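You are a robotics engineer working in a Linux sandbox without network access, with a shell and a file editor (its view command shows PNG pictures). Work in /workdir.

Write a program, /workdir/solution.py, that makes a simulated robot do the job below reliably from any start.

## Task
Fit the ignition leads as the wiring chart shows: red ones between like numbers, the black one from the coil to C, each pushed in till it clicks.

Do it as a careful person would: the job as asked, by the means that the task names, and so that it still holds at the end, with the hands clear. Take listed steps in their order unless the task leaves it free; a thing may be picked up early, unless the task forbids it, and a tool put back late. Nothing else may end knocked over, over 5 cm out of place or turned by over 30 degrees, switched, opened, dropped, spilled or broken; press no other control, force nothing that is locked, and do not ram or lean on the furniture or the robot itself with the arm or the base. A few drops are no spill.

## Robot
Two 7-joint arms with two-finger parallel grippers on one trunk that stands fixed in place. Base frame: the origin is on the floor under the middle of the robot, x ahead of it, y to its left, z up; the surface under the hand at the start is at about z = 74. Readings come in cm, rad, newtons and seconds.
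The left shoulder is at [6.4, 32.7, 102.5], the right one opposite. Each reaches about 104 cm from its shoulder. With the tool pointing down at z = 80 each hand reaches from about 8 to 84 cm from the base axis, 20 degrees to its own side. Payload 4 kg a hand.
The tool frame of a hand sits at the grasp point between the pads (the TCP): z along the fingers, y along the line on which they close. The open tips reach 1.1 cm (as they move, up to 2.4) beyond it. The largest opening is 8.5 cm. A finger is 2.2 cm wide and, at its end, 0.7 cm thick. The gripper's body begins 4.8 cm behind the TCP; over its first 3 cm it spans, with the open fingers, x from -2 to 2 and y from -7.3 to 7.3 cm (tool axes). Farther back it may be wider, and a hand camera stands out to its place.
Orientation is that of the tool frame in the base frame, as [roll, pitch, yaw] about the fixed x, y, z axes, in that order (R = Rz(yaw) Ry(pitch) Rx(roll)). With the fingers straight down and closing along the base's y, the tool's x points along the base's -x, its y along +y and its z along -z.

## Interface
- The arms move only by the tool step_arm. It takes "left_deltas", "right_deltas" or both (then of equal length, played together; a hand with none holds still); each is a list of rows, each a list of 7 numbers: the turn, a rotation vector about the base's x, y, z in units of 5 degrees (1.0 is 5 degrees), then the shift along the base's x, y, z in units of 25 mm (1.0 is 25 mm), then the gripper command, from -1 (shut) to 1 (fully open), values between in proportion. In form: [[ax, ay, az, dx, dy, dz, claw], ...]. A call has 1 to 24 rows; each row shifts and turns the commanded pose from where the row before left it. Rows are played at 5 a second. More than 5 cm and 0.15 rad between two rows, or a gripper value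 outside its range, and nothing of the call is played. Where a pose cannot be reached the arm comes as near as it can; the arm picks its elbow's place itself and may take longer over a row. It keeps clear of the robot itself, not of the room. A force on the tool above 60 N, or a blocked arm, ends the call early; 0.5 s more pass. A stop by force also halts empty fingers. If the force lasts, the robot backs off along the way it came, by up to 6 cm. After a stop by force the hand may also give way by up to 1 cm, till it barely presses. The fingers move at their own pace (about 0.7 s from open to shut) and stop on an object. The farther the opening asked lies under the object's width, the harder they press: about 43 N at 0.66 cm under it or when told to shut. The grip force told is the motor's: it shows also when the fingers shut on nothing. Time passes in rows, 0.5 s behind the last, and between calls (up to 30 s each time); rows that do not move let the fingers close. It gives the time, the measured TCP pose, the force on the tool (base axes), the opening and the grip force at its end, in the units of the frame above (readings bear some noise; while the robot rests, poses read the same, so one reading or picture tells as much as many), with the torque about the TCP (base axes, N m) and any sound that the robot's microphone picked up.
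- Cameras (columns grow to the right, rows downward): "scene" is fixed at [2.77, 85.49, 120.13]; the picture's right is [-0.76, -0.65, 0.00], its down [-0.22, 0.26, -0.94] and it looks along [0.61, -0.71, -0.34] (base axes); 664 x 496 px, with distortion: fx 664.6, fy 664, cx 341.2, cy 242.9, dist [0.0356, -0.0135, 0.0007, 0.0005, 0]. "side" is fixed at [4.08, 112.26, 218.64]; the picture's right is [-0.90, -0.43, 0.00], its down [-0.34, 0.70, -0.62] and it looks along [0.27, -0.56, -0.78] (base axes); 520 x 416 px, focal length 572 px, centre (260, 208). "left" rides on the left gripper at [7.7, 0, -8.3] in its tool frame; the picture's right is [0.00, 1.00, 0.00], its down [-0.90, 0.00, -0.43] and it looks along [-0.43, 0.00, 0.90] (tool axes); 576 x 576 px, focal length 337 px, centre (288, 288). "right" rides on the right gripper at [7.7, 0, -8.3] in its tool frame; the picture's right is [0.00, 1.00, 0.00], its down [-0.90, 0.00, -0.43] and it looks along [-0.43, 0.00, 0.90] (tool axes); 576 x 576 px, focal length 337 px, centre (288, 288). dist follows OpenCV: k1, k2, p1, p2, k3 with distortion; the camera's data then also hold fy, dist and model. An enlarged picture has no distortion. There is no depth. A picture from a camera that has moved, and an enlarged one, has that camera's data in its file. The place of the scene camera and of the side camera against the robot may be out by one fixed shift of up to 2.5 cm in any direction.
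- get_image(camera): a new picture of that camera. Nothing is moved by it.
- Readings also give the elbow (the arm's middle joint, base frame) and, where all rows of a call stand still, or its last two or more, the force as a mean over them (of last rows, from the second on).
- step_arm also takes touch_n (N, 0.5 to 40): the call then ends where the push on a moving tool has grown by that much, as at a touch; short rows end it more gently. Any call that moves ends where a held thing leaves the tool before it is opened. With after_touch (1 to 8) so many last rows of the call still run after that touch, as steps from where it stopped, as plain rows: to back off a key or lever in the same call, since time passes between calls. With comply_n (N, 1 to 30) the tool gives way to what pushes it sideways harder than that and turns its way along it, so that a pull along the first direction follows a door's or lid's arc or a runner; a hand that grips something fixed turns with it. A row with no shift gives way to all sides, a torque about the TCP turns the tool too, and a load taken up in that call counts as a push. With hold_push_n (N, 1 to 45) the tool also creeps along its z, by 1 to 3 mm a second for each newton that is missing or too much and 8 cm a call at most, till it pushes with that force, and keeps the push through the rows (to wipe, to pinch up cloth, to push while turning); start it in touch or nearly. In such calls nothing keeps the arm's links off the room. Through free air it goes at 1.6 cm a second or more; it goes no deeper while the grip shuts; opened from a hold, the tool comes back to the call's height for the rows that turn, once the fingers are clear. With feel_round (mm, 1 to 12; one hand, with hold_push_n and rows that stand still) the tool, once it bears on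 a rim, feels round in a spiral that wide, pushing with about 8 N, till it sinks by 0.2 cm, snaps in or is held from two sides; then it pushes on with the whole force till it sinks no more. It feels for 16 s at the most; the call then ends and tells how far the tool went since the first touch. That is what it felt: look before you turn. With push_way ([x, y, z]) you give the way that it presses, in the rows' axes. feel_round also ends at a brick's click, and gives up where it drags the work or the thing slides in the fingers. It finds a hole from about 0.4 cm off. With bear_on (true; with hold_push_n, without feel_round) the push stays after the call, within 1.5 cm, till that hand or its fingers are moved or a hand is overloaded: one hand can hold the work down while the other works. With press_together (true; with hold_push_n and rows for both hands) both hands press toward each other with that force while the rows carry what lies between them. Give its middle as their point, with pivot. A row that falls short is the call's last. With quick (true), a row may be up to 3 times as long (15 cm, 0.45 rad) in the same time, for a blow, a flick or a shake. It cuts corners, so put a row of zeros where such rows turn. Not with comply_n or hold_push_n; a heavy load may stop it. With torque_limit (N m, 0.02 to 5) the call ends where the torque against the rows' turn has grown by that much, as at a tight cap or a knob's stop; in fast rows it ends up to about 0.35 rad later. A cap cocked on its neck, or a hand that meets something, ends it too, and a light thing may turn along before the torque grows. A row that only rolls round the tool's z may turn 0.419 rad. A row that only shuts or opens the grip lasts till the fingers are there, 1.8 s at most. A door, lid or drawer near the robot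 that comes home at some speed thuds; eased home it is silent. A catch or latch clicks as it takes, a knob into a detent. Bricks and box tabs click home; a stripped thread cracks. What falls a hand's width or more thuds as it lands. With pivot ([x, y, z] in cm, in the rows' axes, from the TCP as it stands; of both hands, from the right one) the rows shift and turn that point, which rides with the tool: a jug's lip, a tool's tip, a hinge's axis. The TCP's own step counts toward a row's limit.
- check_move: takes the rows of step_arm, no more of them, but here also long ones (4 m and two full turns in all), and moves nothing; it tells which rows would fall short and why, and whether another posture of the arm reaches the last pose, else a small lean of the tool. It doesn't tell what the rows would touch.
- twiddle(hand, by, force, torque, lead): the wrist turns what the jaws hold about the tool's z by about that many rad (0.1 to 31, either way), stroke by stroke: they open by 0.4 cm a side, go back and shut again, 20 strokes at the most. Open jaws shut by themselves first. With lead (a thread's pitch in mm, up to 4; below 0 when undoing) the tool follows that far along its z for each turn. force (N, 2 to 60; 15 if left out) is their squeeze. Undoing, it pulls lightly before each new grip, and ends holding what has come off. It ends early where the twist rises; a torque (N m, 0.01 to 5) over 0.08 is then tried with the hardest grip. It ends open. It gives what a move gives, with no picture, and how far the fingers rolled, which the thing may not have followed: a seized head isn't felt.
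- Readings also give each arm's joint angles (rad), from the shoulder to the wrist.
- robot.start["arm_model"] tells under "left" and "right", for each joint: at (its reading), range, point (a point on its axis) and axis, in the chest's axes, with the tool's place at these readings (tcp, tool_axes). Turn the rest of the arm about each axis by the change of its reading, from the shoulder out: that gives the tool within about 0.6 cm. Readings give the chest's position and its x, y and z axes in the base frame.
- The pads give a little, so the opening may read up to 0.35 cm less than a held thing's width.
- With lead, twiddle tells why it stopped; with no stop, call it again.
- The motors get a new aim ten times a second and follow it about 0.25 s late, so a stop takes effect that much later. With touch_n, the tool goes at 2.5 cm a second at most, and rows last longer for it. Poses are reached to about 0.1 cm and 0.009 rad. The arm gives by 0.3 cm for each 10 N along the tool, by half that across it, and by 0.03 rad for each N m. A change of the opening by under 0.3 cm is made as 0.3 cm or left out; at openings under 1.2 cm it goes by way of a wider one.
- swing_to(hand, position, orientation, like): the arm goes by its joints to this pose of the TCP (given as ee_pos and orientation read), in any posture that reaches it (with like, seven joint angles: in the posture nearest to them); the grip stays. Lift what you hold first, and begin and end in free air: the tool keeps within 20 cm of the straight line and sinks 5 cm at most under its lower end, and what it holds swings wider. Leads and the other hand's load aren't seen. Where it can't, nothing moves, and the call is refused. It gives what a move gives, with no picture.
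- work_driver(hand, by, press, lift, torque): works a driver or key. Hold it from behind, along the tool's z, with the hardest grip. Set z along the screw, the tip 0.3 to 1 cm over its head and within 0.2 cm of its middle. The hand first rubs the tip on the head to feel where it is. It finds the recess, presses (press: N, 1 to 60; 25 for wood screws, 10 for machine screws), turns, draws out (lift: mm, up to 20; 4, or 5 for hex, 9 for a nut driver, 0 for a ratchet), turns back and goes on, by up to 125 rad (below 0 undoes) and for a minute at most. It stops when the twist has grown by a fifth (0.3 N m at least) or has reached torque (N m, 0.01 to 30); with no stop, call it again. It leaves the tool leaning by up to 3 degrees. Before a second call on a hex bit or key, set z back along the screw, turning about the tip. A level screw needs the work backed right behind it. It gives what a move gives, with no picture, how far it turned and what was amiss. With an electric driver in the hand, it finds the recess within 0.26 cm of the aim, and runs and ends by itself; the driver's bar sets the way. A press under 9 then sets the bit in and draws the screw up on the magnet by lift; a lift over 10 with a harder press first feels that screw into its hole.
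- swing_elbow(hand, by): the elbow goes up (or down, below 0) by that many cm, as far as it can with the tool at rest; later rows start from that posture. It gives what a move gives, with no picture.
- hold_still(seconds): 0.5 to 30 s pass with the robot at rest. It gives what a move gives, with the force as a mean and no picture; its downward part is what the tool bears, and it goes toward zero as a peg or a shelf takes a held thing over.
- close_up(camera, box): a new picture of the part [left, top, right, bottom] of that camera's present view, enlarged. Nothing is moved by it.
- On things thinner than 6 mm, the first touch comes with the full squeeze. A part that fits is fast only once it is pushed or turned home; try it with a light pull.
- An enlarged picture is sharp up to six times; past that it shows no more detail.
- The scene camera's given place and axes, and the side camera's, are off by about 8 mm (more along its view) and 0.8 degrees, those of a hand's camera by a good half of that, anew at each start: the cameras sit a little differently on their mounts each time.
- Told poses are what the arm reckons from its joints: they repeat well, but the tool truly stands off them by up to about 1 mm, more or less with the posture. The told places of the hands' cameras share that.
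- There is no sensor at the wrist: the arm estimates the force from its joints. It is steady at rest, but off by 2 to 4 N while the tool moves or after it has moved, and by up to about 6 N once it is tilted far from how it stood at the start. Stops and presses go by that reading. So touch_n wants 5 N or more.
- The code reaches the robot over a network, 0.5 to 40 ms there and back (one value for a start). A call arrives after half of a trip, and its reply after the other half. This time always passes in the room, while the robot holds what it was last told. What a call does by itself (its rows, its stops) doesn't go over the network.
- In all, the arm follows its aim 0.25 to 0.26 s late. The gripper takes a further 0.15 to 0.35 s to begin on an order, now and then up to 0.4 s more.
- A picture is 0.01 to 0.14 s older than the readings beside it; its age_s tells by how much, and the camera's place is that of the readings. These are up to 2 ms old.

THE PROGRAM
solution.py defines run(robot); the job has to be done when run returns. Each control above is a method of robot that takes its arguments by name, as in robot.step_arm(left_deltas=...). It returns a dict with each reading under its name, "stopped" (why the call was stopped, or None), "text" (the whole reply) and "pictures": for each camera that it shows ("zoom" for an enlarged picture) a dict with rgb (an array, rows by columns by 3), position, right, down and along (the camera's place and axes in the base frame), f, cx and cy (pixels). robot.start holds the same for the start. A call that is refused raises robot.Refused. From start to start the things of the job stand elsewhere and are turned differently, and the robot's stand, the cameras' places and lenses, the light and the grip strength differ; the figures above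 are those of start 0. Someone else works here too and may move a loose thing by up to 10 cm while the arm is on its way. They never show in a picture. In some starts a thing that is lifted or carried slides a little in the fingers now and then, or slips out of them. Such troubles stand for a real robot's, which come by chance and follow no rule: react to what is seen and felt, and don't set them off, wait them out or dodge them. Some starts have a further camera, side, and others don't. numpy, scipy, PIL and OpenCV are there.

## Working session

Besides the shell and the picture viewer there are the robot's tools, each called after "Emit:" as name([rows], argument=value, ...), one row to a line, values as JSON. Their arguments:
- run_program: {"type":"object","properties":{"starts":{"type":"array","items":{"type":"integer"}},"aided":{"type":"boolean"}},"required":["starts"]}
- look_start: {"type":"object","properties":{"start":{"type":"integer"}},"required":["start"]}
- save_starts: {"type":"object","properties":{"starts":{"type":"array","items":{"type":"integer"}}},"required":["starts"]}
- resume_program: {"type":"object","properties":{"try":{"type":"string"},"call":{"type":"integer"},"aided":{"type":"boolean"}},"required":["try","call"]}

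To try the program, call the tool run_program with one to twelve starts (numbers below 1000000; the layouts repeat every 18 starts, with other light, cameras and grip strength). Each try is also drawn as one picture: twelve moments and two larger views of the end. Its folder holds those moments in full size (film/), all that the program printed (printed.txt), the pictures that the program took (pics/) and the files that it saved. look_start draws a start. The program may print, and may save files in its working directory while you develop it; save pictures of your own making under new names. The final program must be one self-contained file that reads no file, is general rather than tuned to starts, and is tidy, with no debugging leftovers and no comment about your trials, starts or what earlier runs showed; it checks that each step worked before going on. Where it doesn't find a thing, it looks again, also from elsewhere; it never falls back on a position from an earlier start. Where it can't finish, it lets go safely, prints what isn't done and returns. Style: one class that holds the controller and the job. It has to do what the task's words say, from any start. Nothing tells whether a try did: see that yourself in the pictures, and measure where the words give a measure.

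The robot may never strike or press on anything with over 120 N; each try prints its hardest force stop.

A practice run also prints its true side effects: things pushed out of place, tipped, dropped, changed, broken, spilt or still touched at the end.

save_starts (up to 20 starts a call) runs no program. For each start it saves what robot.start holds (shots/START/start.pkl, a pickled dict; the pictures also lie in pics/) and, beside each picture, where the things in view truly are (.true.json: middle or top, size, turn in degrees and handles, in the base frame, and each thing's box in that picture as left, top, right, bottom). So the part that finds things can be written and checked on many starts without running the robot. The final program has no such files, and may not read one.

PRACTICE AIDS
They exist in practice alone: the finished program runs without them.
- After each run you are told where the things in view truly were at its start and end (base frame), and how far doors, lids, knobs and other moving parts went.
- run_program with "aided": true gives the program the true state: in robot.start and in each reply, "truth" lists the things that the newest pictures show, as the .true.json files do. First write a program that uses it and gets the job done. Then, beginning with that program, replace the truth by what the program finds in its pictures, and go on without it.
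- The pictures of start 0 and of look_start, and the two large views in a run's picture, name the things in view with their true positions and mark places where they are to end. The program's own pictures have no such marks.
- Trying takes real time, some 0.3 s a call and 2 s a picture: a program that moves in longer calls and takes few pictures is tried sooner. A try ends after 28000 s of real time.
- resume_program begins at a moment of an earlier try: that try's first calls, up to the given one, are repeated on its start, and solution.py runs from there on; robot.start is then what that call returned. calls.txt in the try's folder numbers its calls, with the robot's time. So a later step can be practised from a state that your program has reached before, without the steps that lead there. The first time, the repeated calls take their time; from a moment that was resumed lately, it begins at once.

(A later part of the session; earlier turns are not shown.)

View /workdir/my/m0.png

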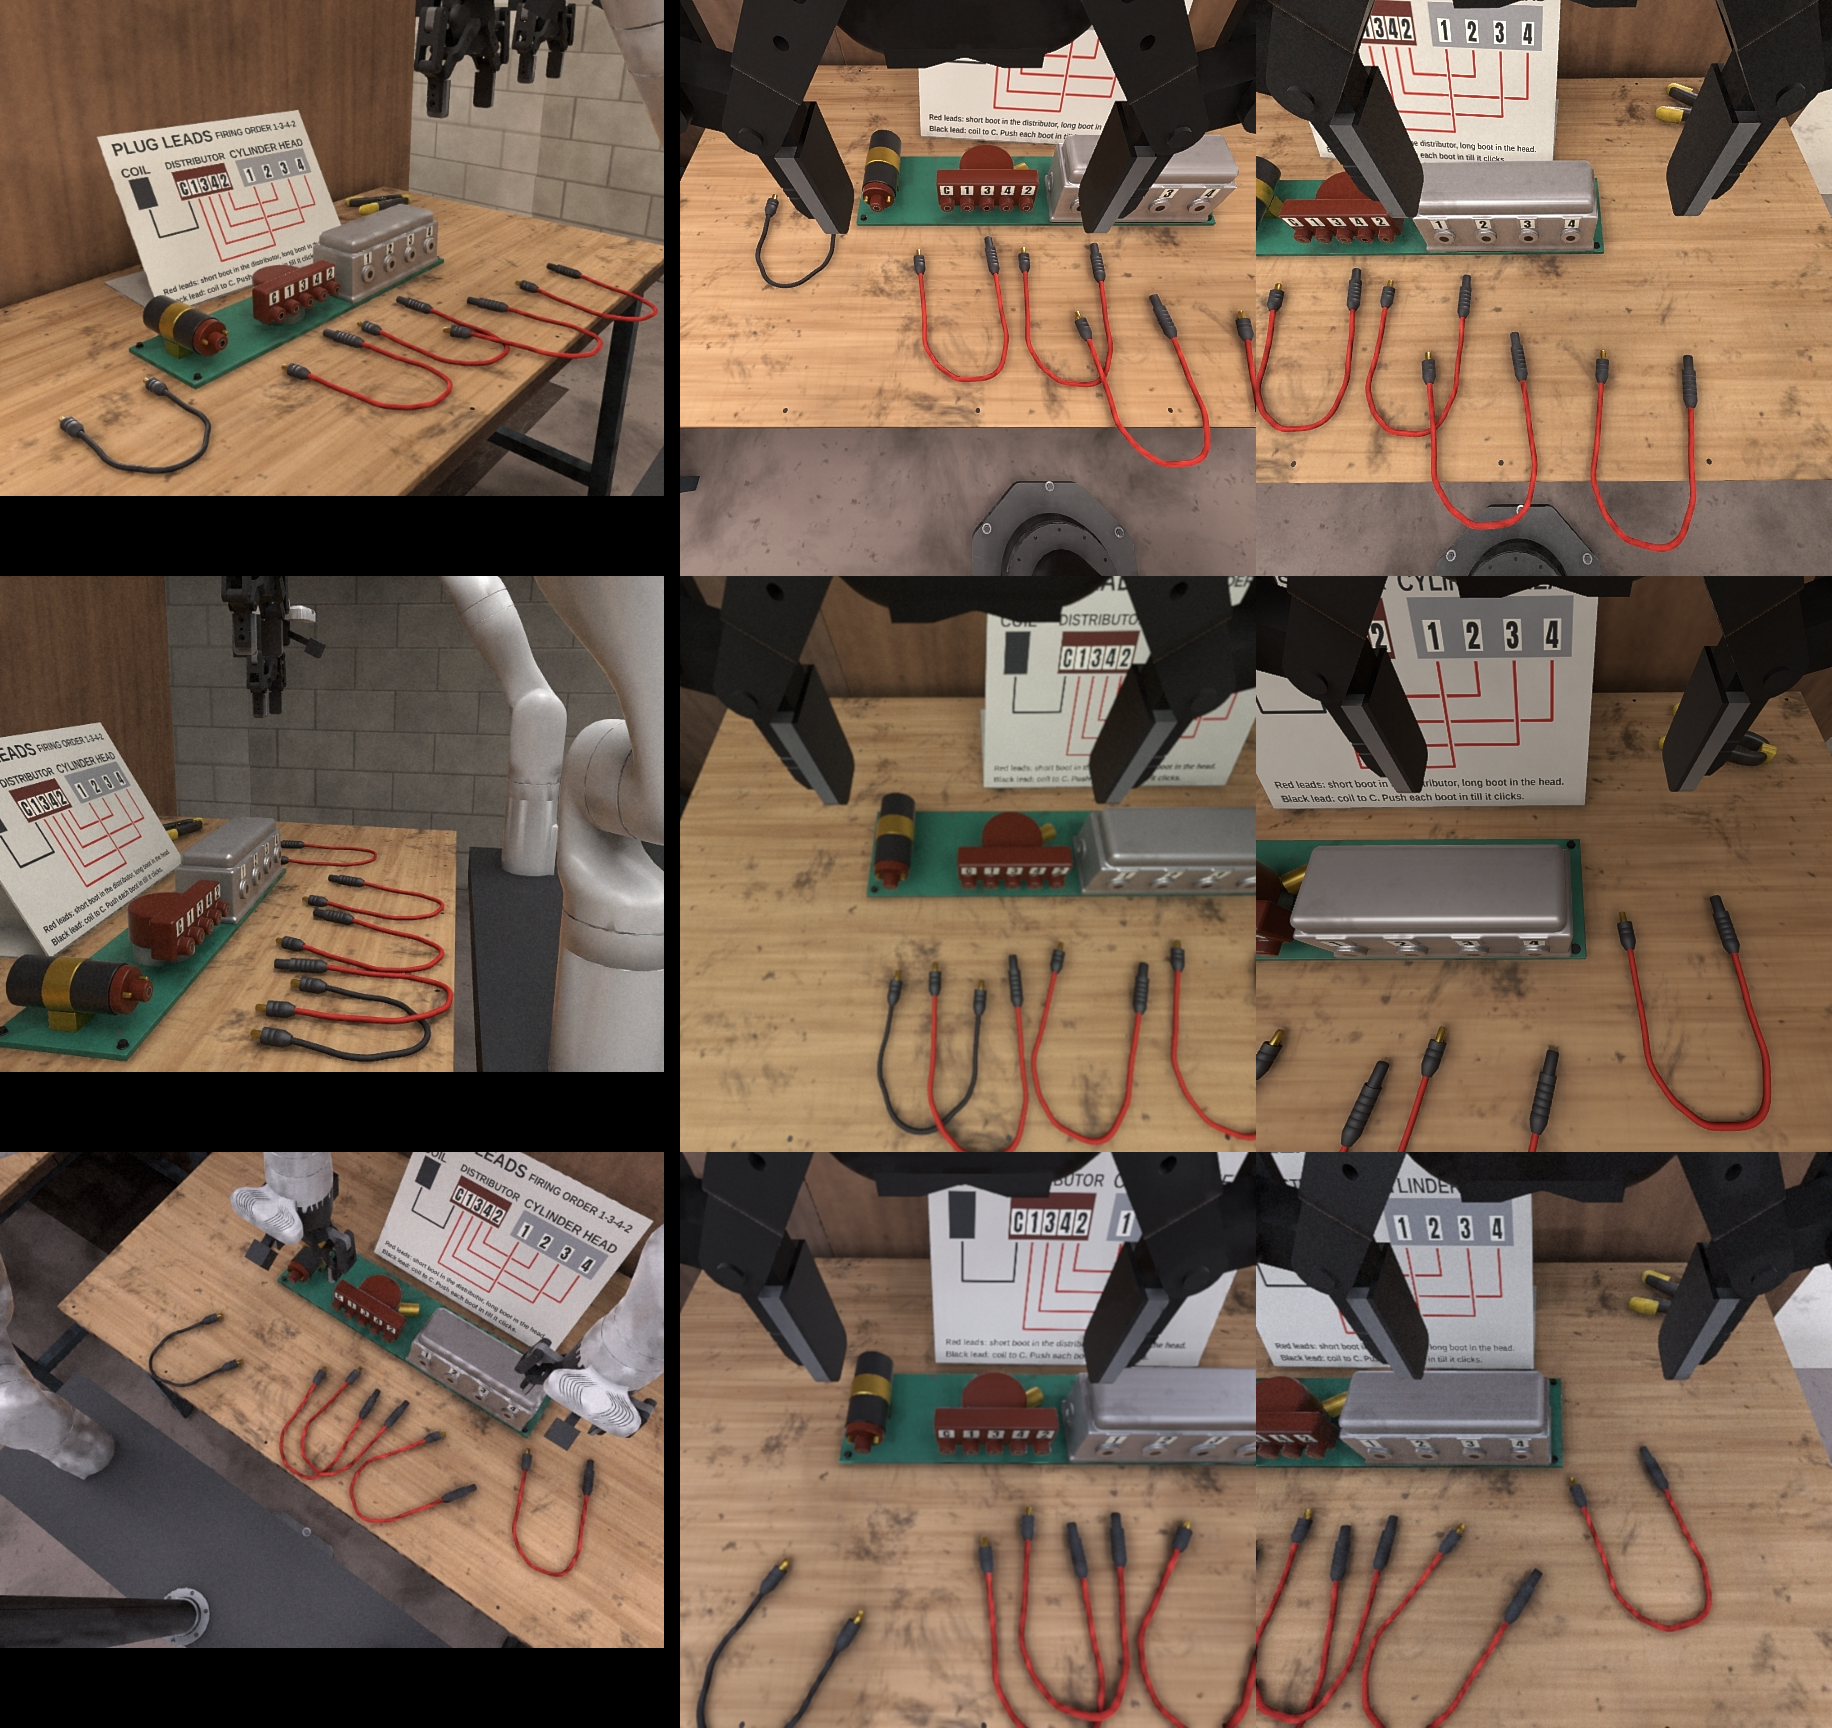

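View /workdir/my/m1.png

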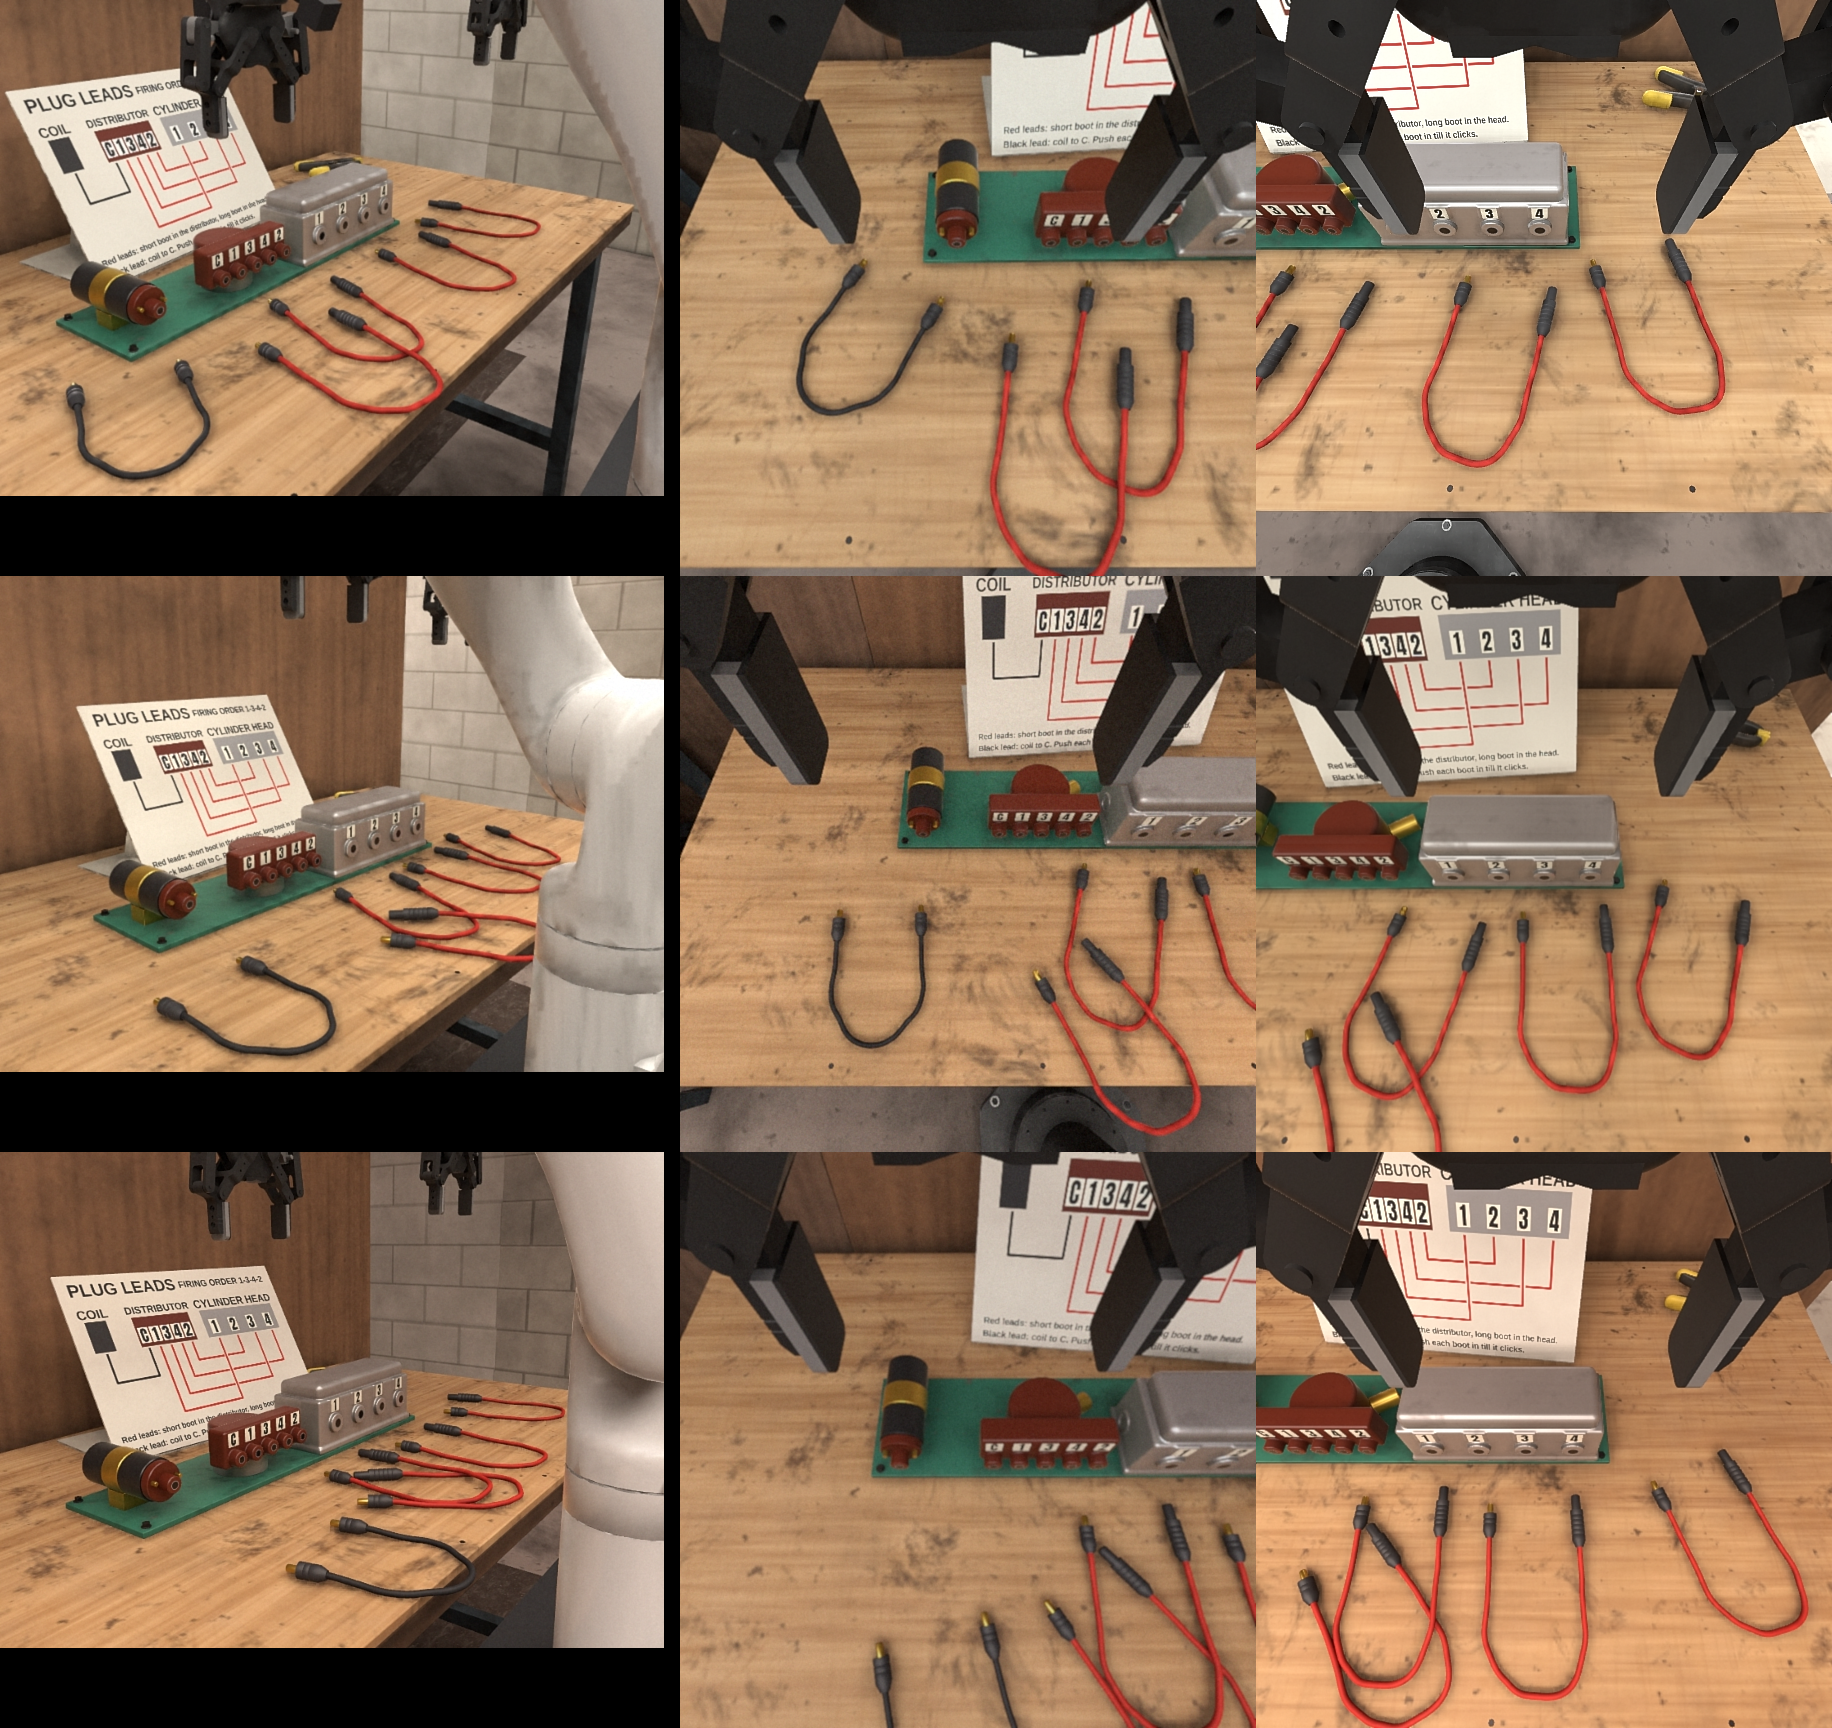

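```bash
cd /workdir; cat > montage2.py <<'E'
import pickle, numpy as np, cv2, json
rows=[]
for g in range(2,6):
    ims=[]
    for s in range(3*g,3*g+3):
        d=pickle.load(open(f'shots/{s}/start.pkl','rb'))
        for c in ['left','right']:
            im=cv2.resize(d['pictures'][c]['rgb'][::-1,::-1],(330,330),interpolation=cv2.INTER_AREA)
            cv2.putText(im,str(s),(5,25),0,0.8,(0,255,0),2)
            ims.append(im)
    rows.append(np.hstack(ims))
cv2.imwrite(f'my/mm.png',np.vstack(rows)[:,:,::-1])
E
python3 montage2.py
```

```text
(no output)
```

View /workdir/my/mm.png

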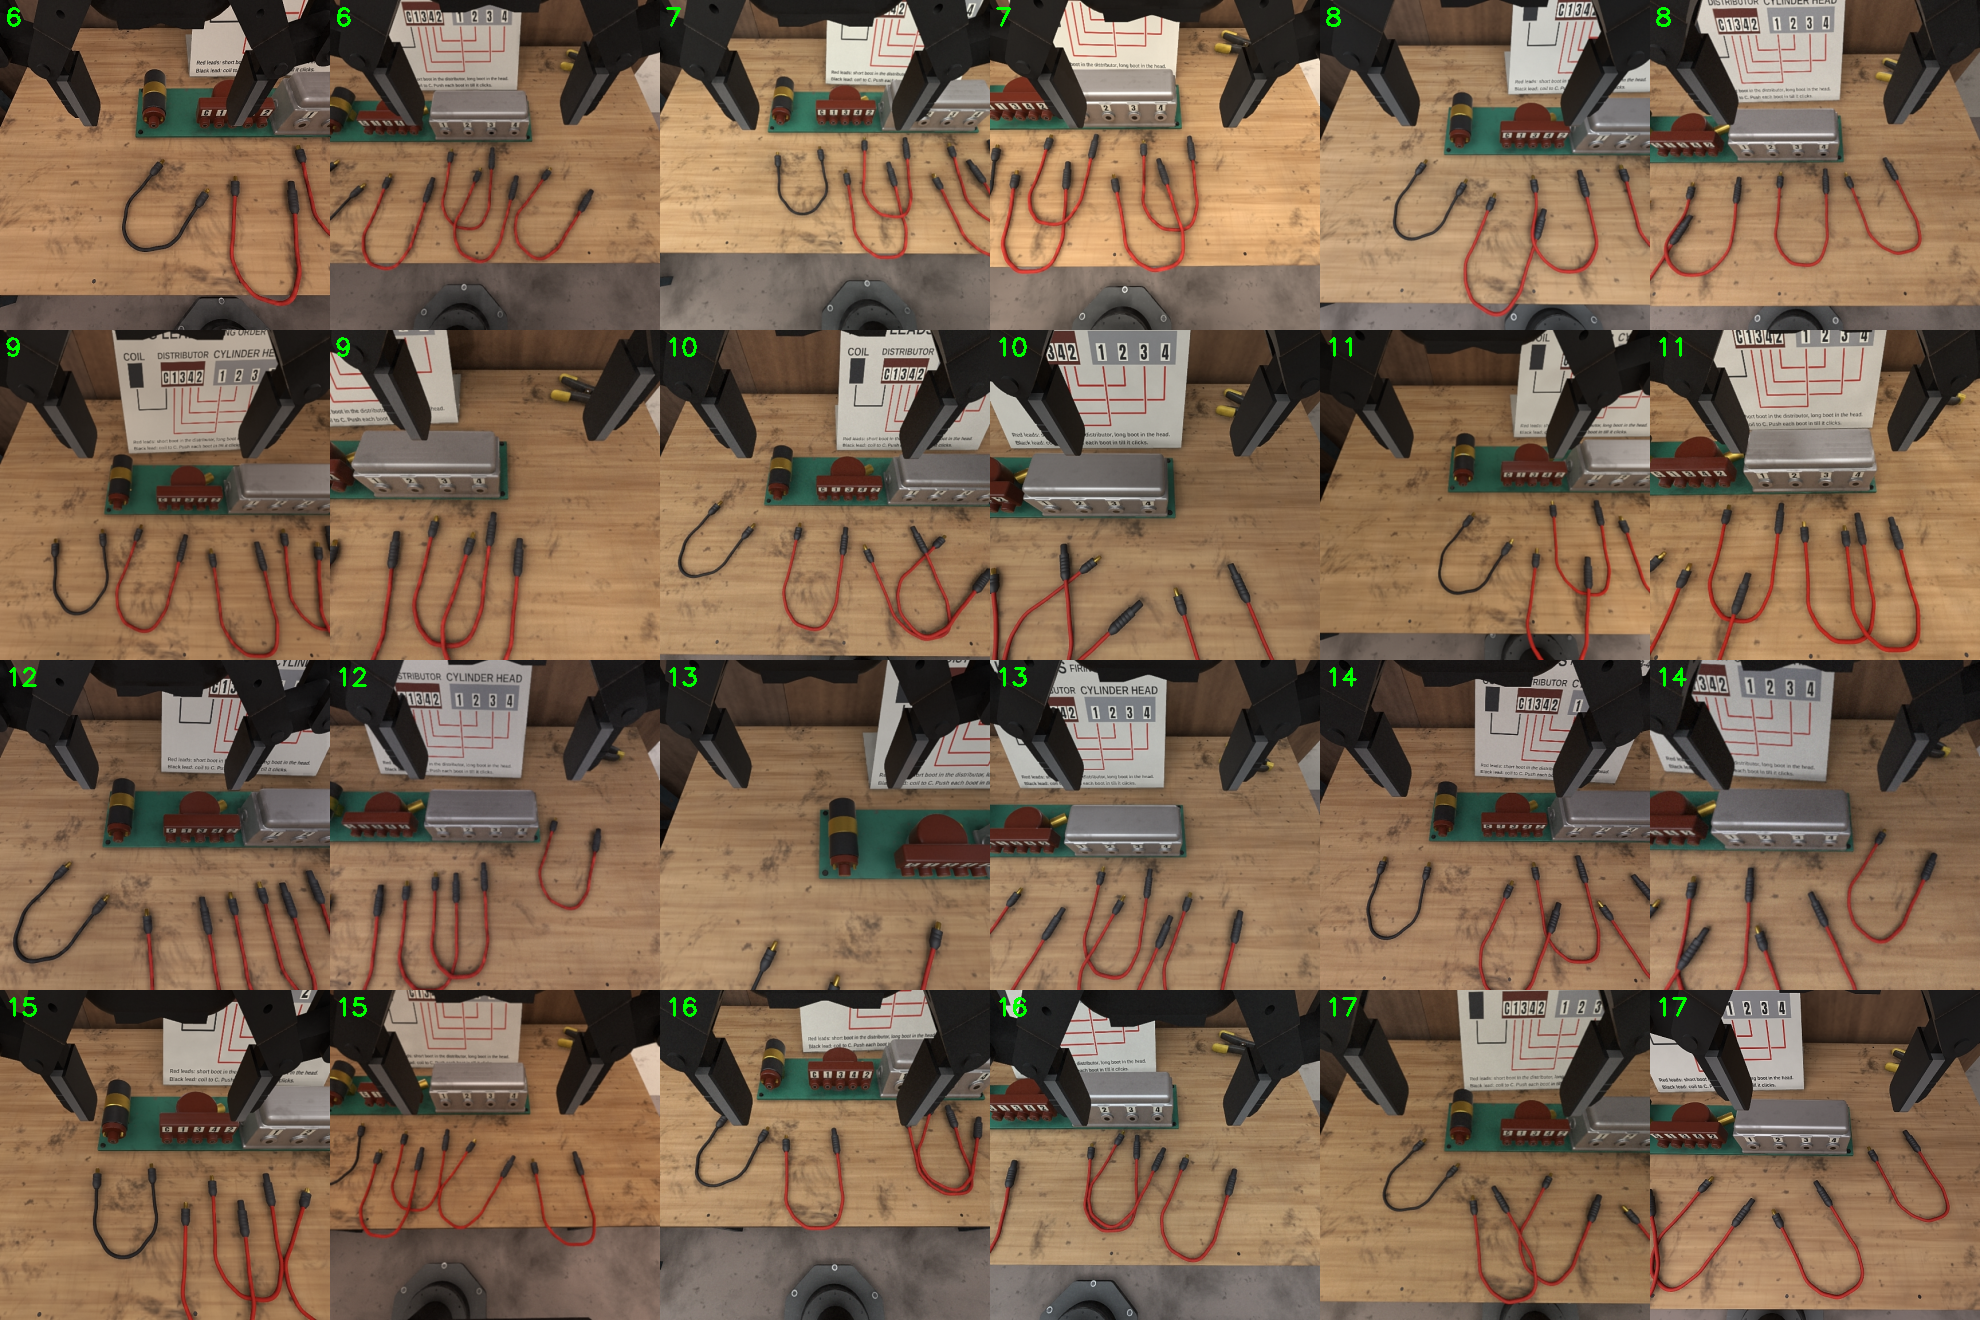

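```bash
cd /workdir; cat > devlib.py <<'E'
import numpy as np, cv2, pickle, time
from scipy.spatial.transform import Rotation as Rot
R0=np.diag([-1.,1.,-1.])
def tool(pitch=0,yaw=0,roll=0):
    # pitch>0: fingers point forward
    return Rot.from_euler('z',yaw,degrees=True).as_matrix()@Rot.from_euler('x',roll,degrees=True).as_matrix()@Rot.from_euler('y',-pitch,degrees=True).as_matrix()@R0
class Dev:
    def __init__(s,robot):
        s.r=robot; s.st=robot.start; s.claw={h:min(1,s.st[h+'_width']/4.25-1) for h in('left','right')}; s.n=0; s.log=[]
    def pose(s,h):
        return np.array(s.st[h+'_ee_pos']),Rot.from_euler('xyz',s.st[h+'_orientation']).as_matrix()
    def go(s,h,p=None,R=None,w=None,step=4.0,rest=1,**kw):
        p0,Ra=s.pose(h)
        p=p0 if p is None else np.array(p,float); R=Ra if R is None else R
        if w is not None: s.claw[h]=float(np.clip(w/4.25-1,-1,1))
        rv=Rot.from_matrix(R@Ra.T).as_rotvec(); d=p-p0
        n=int(max(1,np.ceil(np.linalg.norm(d)/step),np.ceil(np.linalg.norm(rv)/0.13)))
        rows=[list(np.degrees(rv)/5/n)+list(d/2.5/n)+[s.claw[h]]]*n+[[0]*6+[s.claw[h]]]*rest
        while rows:
            s.st=s.r.step_arm(**{h+'_deltas':rows[:24]},**kw); rows=rows[24:]
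            if s.st['stopped']: print('STOP',s.st['stopped']); break
        q,Q=s.pose(h)
        print(h,'t',s.st['t'],'at',q,'err',np.round(q-p,2),np.round(np.degrees(Rot.from_matrix(Q@R.T).as_rotvec()),2),'F',s.st[h+'_contact_force'],'w',s.st[h+'_width'],s.st[h+'_grasp_force'],list(s.st.get('pictures',{})))
        return s.st
    def pic(s,c,box=None,tag=''):
        o=s.r.get_image(camera=c) if box is None else s.r.close_up(camera=c,box=[int(b) for b in box])
        P=dict(list(o['pictures'].values())[0]); P['st']={k:v for k,v in s.st.items() if k not in('pictures',)}; P['o']={k:v for k,v in o.items() if k!='pictures'}; P['cam']=c; P['box']=box; P['tag']=tag
        pickle.dump(P,open(f'p{s.n:03d}.pkl','wb')); s.n+=1
        return P
def proj(P,X):
    d=np.array(X,float)-P['position']; z=d@P['along']
    return np.stack([P['cx']+P['f']*(d@P['right'])/z,P['cy']+P['f']*(d@P['down'])/z],-1)
E
cat devlib.py > solution.py; cat >> solution.py <<'E'
def run(robot):
    d=Dev(robot)
    print([a for a in dir(robot) if not a.startswith('_')])
    print(robot.start.get('truth'))
    d.pic('left')
    d.go('right',[40,-40,105],tool(0))
    for p,R in [([50,20,90],tool(30)),([50,5,90],tool(30)),([50,-8,90],tool(30)),([56,-3,84],tool(50)),([56,16,84],tool(50)),([56,30,84],tool(50)),([60,20,92],tool(0)),([68,20,95],tool(-20)),([68,0,95],tool(-20)),([53,18,82],tool(0))]:
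        o=d.go('left',p,R)
        d.pic('left')
        d.pic('left',[168,150,408,390])
    print(o['text']); print({k:v for k,v in o.items() if k not in('pictures','text','truth')})
    d.go('left',w=2.5); d.pic('left')
    d.go('left',w=0); d.pic('left')
    d.pic('scene',[230,200,400,340])
    d.pic('scene',[110,260,260,390])
    d.go('left',[45,20,100],w=8)
E
```

```text
(no output)
```

Emit:
run_program(starts=[0], aided=true)

```text
start 0: the program ran to its end; ended at 26 s after 39 calls; force stops 0; side effects: none; picture: runs/002_start0/film.png
truly, at the start (base frame, cm): coil lead middle [59.3, 51.1, 74.4]; short black lead boot middle [68.5, 56.6, 74.8], turned -90.0 degrees; short black lead boot middle [68.5, 45.4, 74.8], turned -90.0 degrees; plug lead middle [46.7, 24.2, 74.4]; short red lead boot middle [57.5, 31.2, 74.8], turned -82.0 degrees; long red lead boot middle [58.7, 20.0, 74.8], turned -82.0 degrees; plug lead middle [46.2, 9.7, 74.4]; short red lead boot middle [57.9, 15.0, 74.8], turned -90.0 degrees; long red lead boot middle [57.4, 3.8, 74.8], turned -90.0 degrees; plug lead middle [36.6, -0.3, 74.6]; short red lead boot middle [47.2, 7.6, 74.9], turned -75.0 degrees; long red lead boot middle [48.6, -4.1, 74.8], turned -79.0 degrees; plug lead middle [34.9, -19.0, 74.3]; short red lead boot middle [47.2, -15.2, 74.8], turned -98.0 degrees; long red lead boot middle [45.3, -26.3, 74.8], turned -98.0 degrees
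truly, at the end (base frame, cm): coil lead middle [59.3, 51.1, 74.4]; short black lead boot middle [68.5, 56.6, 74.8], turned -90.0 degrees; short black lead boot middle [68.5, 45.4, 74.8], turned -90.0 degrees; plug lead middle [46.7, 24.2, 74.4]; short red lead boot middle [57.5, 31.2, 74.8], turned -82.0 degrees; long red lead boot middle [58.7, 20.0, 74.8], turned -82.0 degrees; plug lead middle [46.2, 9.7, 74.4]; short red lead boot middle [57.9, 15.0, 74.8], turned -90.0 degrees; long red lead boot middle [57.4, 3.8, 74.8], turned -90.0 degrees; plug lead middle [36.6, -0.3, 74.6]; short red lead boot middle [47.2, 7.6, 74.9], turned -75.0 degrees; long red lead boot middle [48.6, -4.1, 74.8], turned -79.0 degrees; plug lead middle [34.9, -19.0, 74.3]; short red lead boot middle [47.2, -15.2, 74.8], turned -98.0 degrees; long red lead boot middle [45.3, -26.3, 74.8], turned -98.0 degrees
.53 0.1 []
left t 12.9 at [56.02 30.08 84.09] err [0.02 0.08 0.09] [ 0.06  0.38 -0.02] F [0.0, -1.1, 0.6] w 8.53 0.1 []
left t 15.7 at [60.   19.93 92.03] err [ 0.   -0.07  0.03] [-0.21 -0.06 -0.02] F [0.4, 2.3, -1.4] w 8.53 0.1 []
left t 17.7 at [65.37 20.19 93.95] err [-2.63  0.19 -1.05] [-0.28 -7.    0.58] F [-0.1, 0.1, 0.5] w 8.53 0.0 []
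left t 18.5 at [65.47 20.14 94.05] err [-2.53 20.14 -0.95] [-0.24 -7.11  1.21] F [-0.8, 1.4, 0.0] w 8.53 0.1 []
left t 20.5 at [52.94 17.9  81.96] err [-0.06 -0.1  -0.04] [-0.02  0.   -0.09] F [0.7, 0.0, 0.4] w 8.53 0.0 []
t: 20.5
left_ee_pos: [52.94, 17.9, 81.96]
left_orientation: [3.142, 0.0, 3.14]
left_contact_force: [0.7, 0.0, 0.4]
left_wrist_torque: [-0.1, 0.02, 0.09]
left_width: 8.53
left_grasp_force: 0.0
left_joint angles: [2.735, -1.297, 1.611, 1.681, 1.302, 1.501, 1.885]
left_elbow: [43.49, 47.89, 114.41]
right_ee_pos: [39.94, -40.06, 105.08]
right_orientation: [-3.14, 0.0, -3.141]
right_contact_force: [0.2, 1.0, -0.7]
right_wrist_torque: [-0.29, 0.07, -0.03]
right_width: 8.53
right_grasp_force: 0.0
right_joint angles: [-1.157, 0.274, -1.194, 1.709, 0.264, 1.337, 3.056]
right_elbow: [9.49, -43.29, 143.09]
left joints allow a turn about the tool's z of: [1.222, -5.411]
chest position: [0.0, -0.01, 102.47]
chest axes: [[1.0, 0.0, 0.0], [0.0, 1.0, 0.0], [0.0, 0.0, 1.0]]
{'stopped': None, 't': 20.5, 'left_ee_pos': [52.94, 17.9, 81.96], 'left_orientation': [3.142, 0.0, 3.14], 'left_contact_force': [0.7, 0.0, 0.4], 'left_wrist_torque': [-0.1, 0.02, 0.09], 'left_width': 8.53, 'left_grasp_force': 0.0, 'left_joint angles': [2.735, -1.297, 1.611, 1.681, 1.302, 1.501, 1.885], 'left_elbow': [43.49, 47.89, 114.41], 'right_ee_pos': [39.94, -40.06, 105.08], 'right_orientation': [-3.14, 0.0, -3.141], 'right_contact_force': [0.2, 1.0, -0.7], 'right_wrist_torque': [-0.29, 0.07, -0.03], 'right_width': 8.53, 'right_grasp_force': 0.0, 'right_joint angles': [-1.157, 0.274, -1.194, 1.709, 0.264, 1.337, 3.056], 'right_elbow': [9.49, -43.29, 143.09], "left joints allow a turn about the tool's z of": [1.222, -5.411], 'chest position': [0.0, -0.01, 102.47], 'chest axes': [[1.0, 0.0, 0.0],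 [0.0, 1.0, 0.0], [0.0, 0.0, 1.0]]}
left t 22.4 at [52.94 17.87 81.96] err [ 0.   -0.03  0.  ] [-0.07  0.11 -0.11] F [0.7, 0.0, 0.4] w 2.49 0.0 []
left t 23.7 at [52.94 17.87 81.96] err [0. 0. 0.] [0. 0. 0.] F [0.7, 0.0, 0.4] w 0.0 34.7 []
left t 25.6 at [ 44.94  20.07 100.01] err [-0.06  0.07  0.01] [ 0.07 -0.   -0.  ] F [0.2, 1.0, -1.2] w 8.03 0.0 []
```

```bash
cd /workdir; ls runs/002_start0 runs/002_start0/*/; cut -c1-400 runs/002_start0/printed.txt | head -12; head -20 runs/002_start0/calls.txt | cut -c1-300
cat > mont.py <<'E'
import sys,pickle,numpy as np,cv2,glob
def mont(files,out,cols=3,size=None,flip=True):
    ims=[]
    for f in files:
        if f.endswith('pkl'):
            P=pickle.load(open(f,'rb')); im=P['rgb'][:,:,::-1]
            if P['cam'] in('left','right') and flip: im=im[::-1,::-1]
        else: im=cv2.imread(f)
        s=size or 576
        k=s/max(im.shape[:2]); im=cv2.resize(im,None,fx=k,fy=k,interpolation=cv2.INTER_AREA)
        c=np.zeros((s,s,3),np.uint8); c[:im.shape[0],:im.shape[1]]=im[:s,:s]
        cv2.putText(c,f.split('/')[-1][:-4],(5,20),0,0.6,(0,255,0),2); ims.append(c)
    while len(ims)%cols: ims.append(ims[0]*0)
    cv2.imwrite(out,np.vstack([np.hstack(ims[i:i+cols]) for i in range(0,len(ims),cols)]))
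if __name__=='__main__':
    d=sys.argv[1]; cols=int(sys.argv[2]); size=int(sys.argv[3])
    mont([f'{d}/p{int(i):03d}.pkl' for i in sys.argv[4:]],'my/v.png',cols,size)
E
python3 mont.py runs/002_start0 3 576 1 2 4 8 10 12 22 23 24
```

```text
runs/002_start0:
calls.txt
film
film.png
p000.pkl
p001.pkl
p002.pkl
p003.pkl
p004.pkl
p005.pkl
p006.pkl
p007.pkl
p008.pkl
p009.pkl
p010.pkl
p011.pkl
p012.pkl
p013.pkl
p014.pkl
p015.pkl
p016.pkl
p017.pkl
p018.pkl
p019.pkl
p020.pkl
p021.pkl
p022.pkl
p023.pkl
p024.pkl
pics
printed.txt
solution.py

runs/002_start0/film/:
00_0s.png
01_0s.png
02_6s.png
03_6s.png
04_11s.png
05_11s.png
06_18s.png
07_18s.png
08_24s.png
09_24s.png
10_26s.png
11_26s.png

runs/002_start0/pics/:
000_left.json
000_left.png
000_right.json
000_right.png
000_scene.json
000_scene.png
000_side.json
000_side.png
001_left.json
001_left.png
005_left.json
005_left.png
006_zoom.json
006_zoom.png
008_left.json
008_left.png
009_zoom.json
009_zoom.png
011_left.json
011_left.png
012_zoom.json
012_zoom.png
014_left.json
014_left.png
015_zoom.json
015_zoom.png
018_left.json
018_left.png
019_zoom.json
019_zoom.png
021_left.json
021_left.png
022_zoom.json
022_zoom.png
024_left.json
024_left.png
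025_zoom.json
025_zoom.png
028_left.json
028_left.png
029_zoom.json
029_zoom.png
031_left.json
031_left.png
032_zoom.json
032_zoom.png
034_left.json
034_left.png
035_zoom.json
035_zoom.png
037_left.json
037_left.png
040_left.json
040_left.png
041_zoom.json
041_zoom.png
042_zoom.json
042_zoom.png
['Refused', 'start']
[{'name': 'coil lead', 'centre': [59.3, 51.1, 74.4], 'corners': [[54.7, 54.2, 74.3], [54.9, 48.2, 74.3], [66.5, 45.5, 74.8], [66.6, 56.7, 74.8]], 'top_z': 74.8}, {'name': 'short black lead boot', 'centre': [68.5, 56.6, 74.8], 'size': [1.7, 1.7, 4.3], 'yaw': -90.0, 'tilt': 90, 'foot_top_z': [73.7, 75.9]}, {'name': 'short black lead boot', 'centre': [68.5, 45.4, 74.8], 'size': [1.7, 1.7, 4.3], 'yaw'
right t 3.4 at [ 40.02 -40.04 105.04] err [ 0.02 -0.04  0.04] [ 0.03 -0.11  0.09] F [0.3, 2.2, -0.9] w 8.53 0.1 []
left t 5.6 at [49.95 19.96 90.03] err [-0.05 -0.04  0.03] [-0.08  0.09  0.22] F [-0.6, 1.8, 1.4] w 8.53 0.1 []
left t 7.9 at [49.98  5.08 89.97] err [-0.02  0.08 -0.03] [ 0.18  0.21 -0.16] F [1.1, 2.2, 0.8] w 8.53 0.2 []
left t 8.7 at [49.99  5.1  89.99] err [-1.00e-02  1.31e+01 -1.00e-02] [ 0.23  0.09 -0.13] F [1.1, 2.2, 0.7] w 8.53 0.1 []
left t 9.5 at [50.15  5.1  90.  ] err [-5.85  8.1   6.  ] [-0.14 19.81 -0.22] F [1.0, 2.1, -0.1] w 8.53 0.1 []
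left t 11.2 at [55.98 15.97 83.86] err [-0.02 -0.03 -0.14] [ 0.02 -0.31  0.23] F [1.1, 0.2, 0.0] w 8.53 0.1 []
left t 12.9 at [56.02 30.08 84.09] err [0.02 0.08 0.09] [ 0.06  0.38 -0.02] F [0.0, -1.1, 0.6] w 8.53 0.1 []
left t 15.7 at [60.   19.93 92.03] err [ 0.   -0.07  0.03] [-0.21 -0.06 -0.02] F [0.4, 2.3, -1.4] w 8.53 0.1 []
left t 17.7 at [65.37 20.19 93.95] err [-2.63  0.19 -1.05] [-0.28 -7.    0.58] F [-0.1, 0.1, 0.5] w 8.53 0.0 []
left t 18.5 at [65.47 20.14 94.05] err [-2.53 20.14 -0.95] [-0.24 -7.11  1.21] F [-0.8, 1.4, 0.0] w 8.53 0.1 []
1 0.1 s get_image
2 3.4 s step_arm
3 5.6 s step_arm
4 5.6 s get_image
5 5.6 s close_up
6 7.9 s step_arm
7 7.9 s get_image
8 8.0 s close_up
9 8.7 s step_arm
10 8.7 s get_image
11 8.8 s close_up
12 9.5 s step_arm
13 9.6 s get_image
14 9.6 s close_up
15 11.2 s step_arm
16 11.2 s get_image
17 11.2 s close_up
18 12.9 s step_arm
19 13.0 s get_image
20 13.0 s close_up
```

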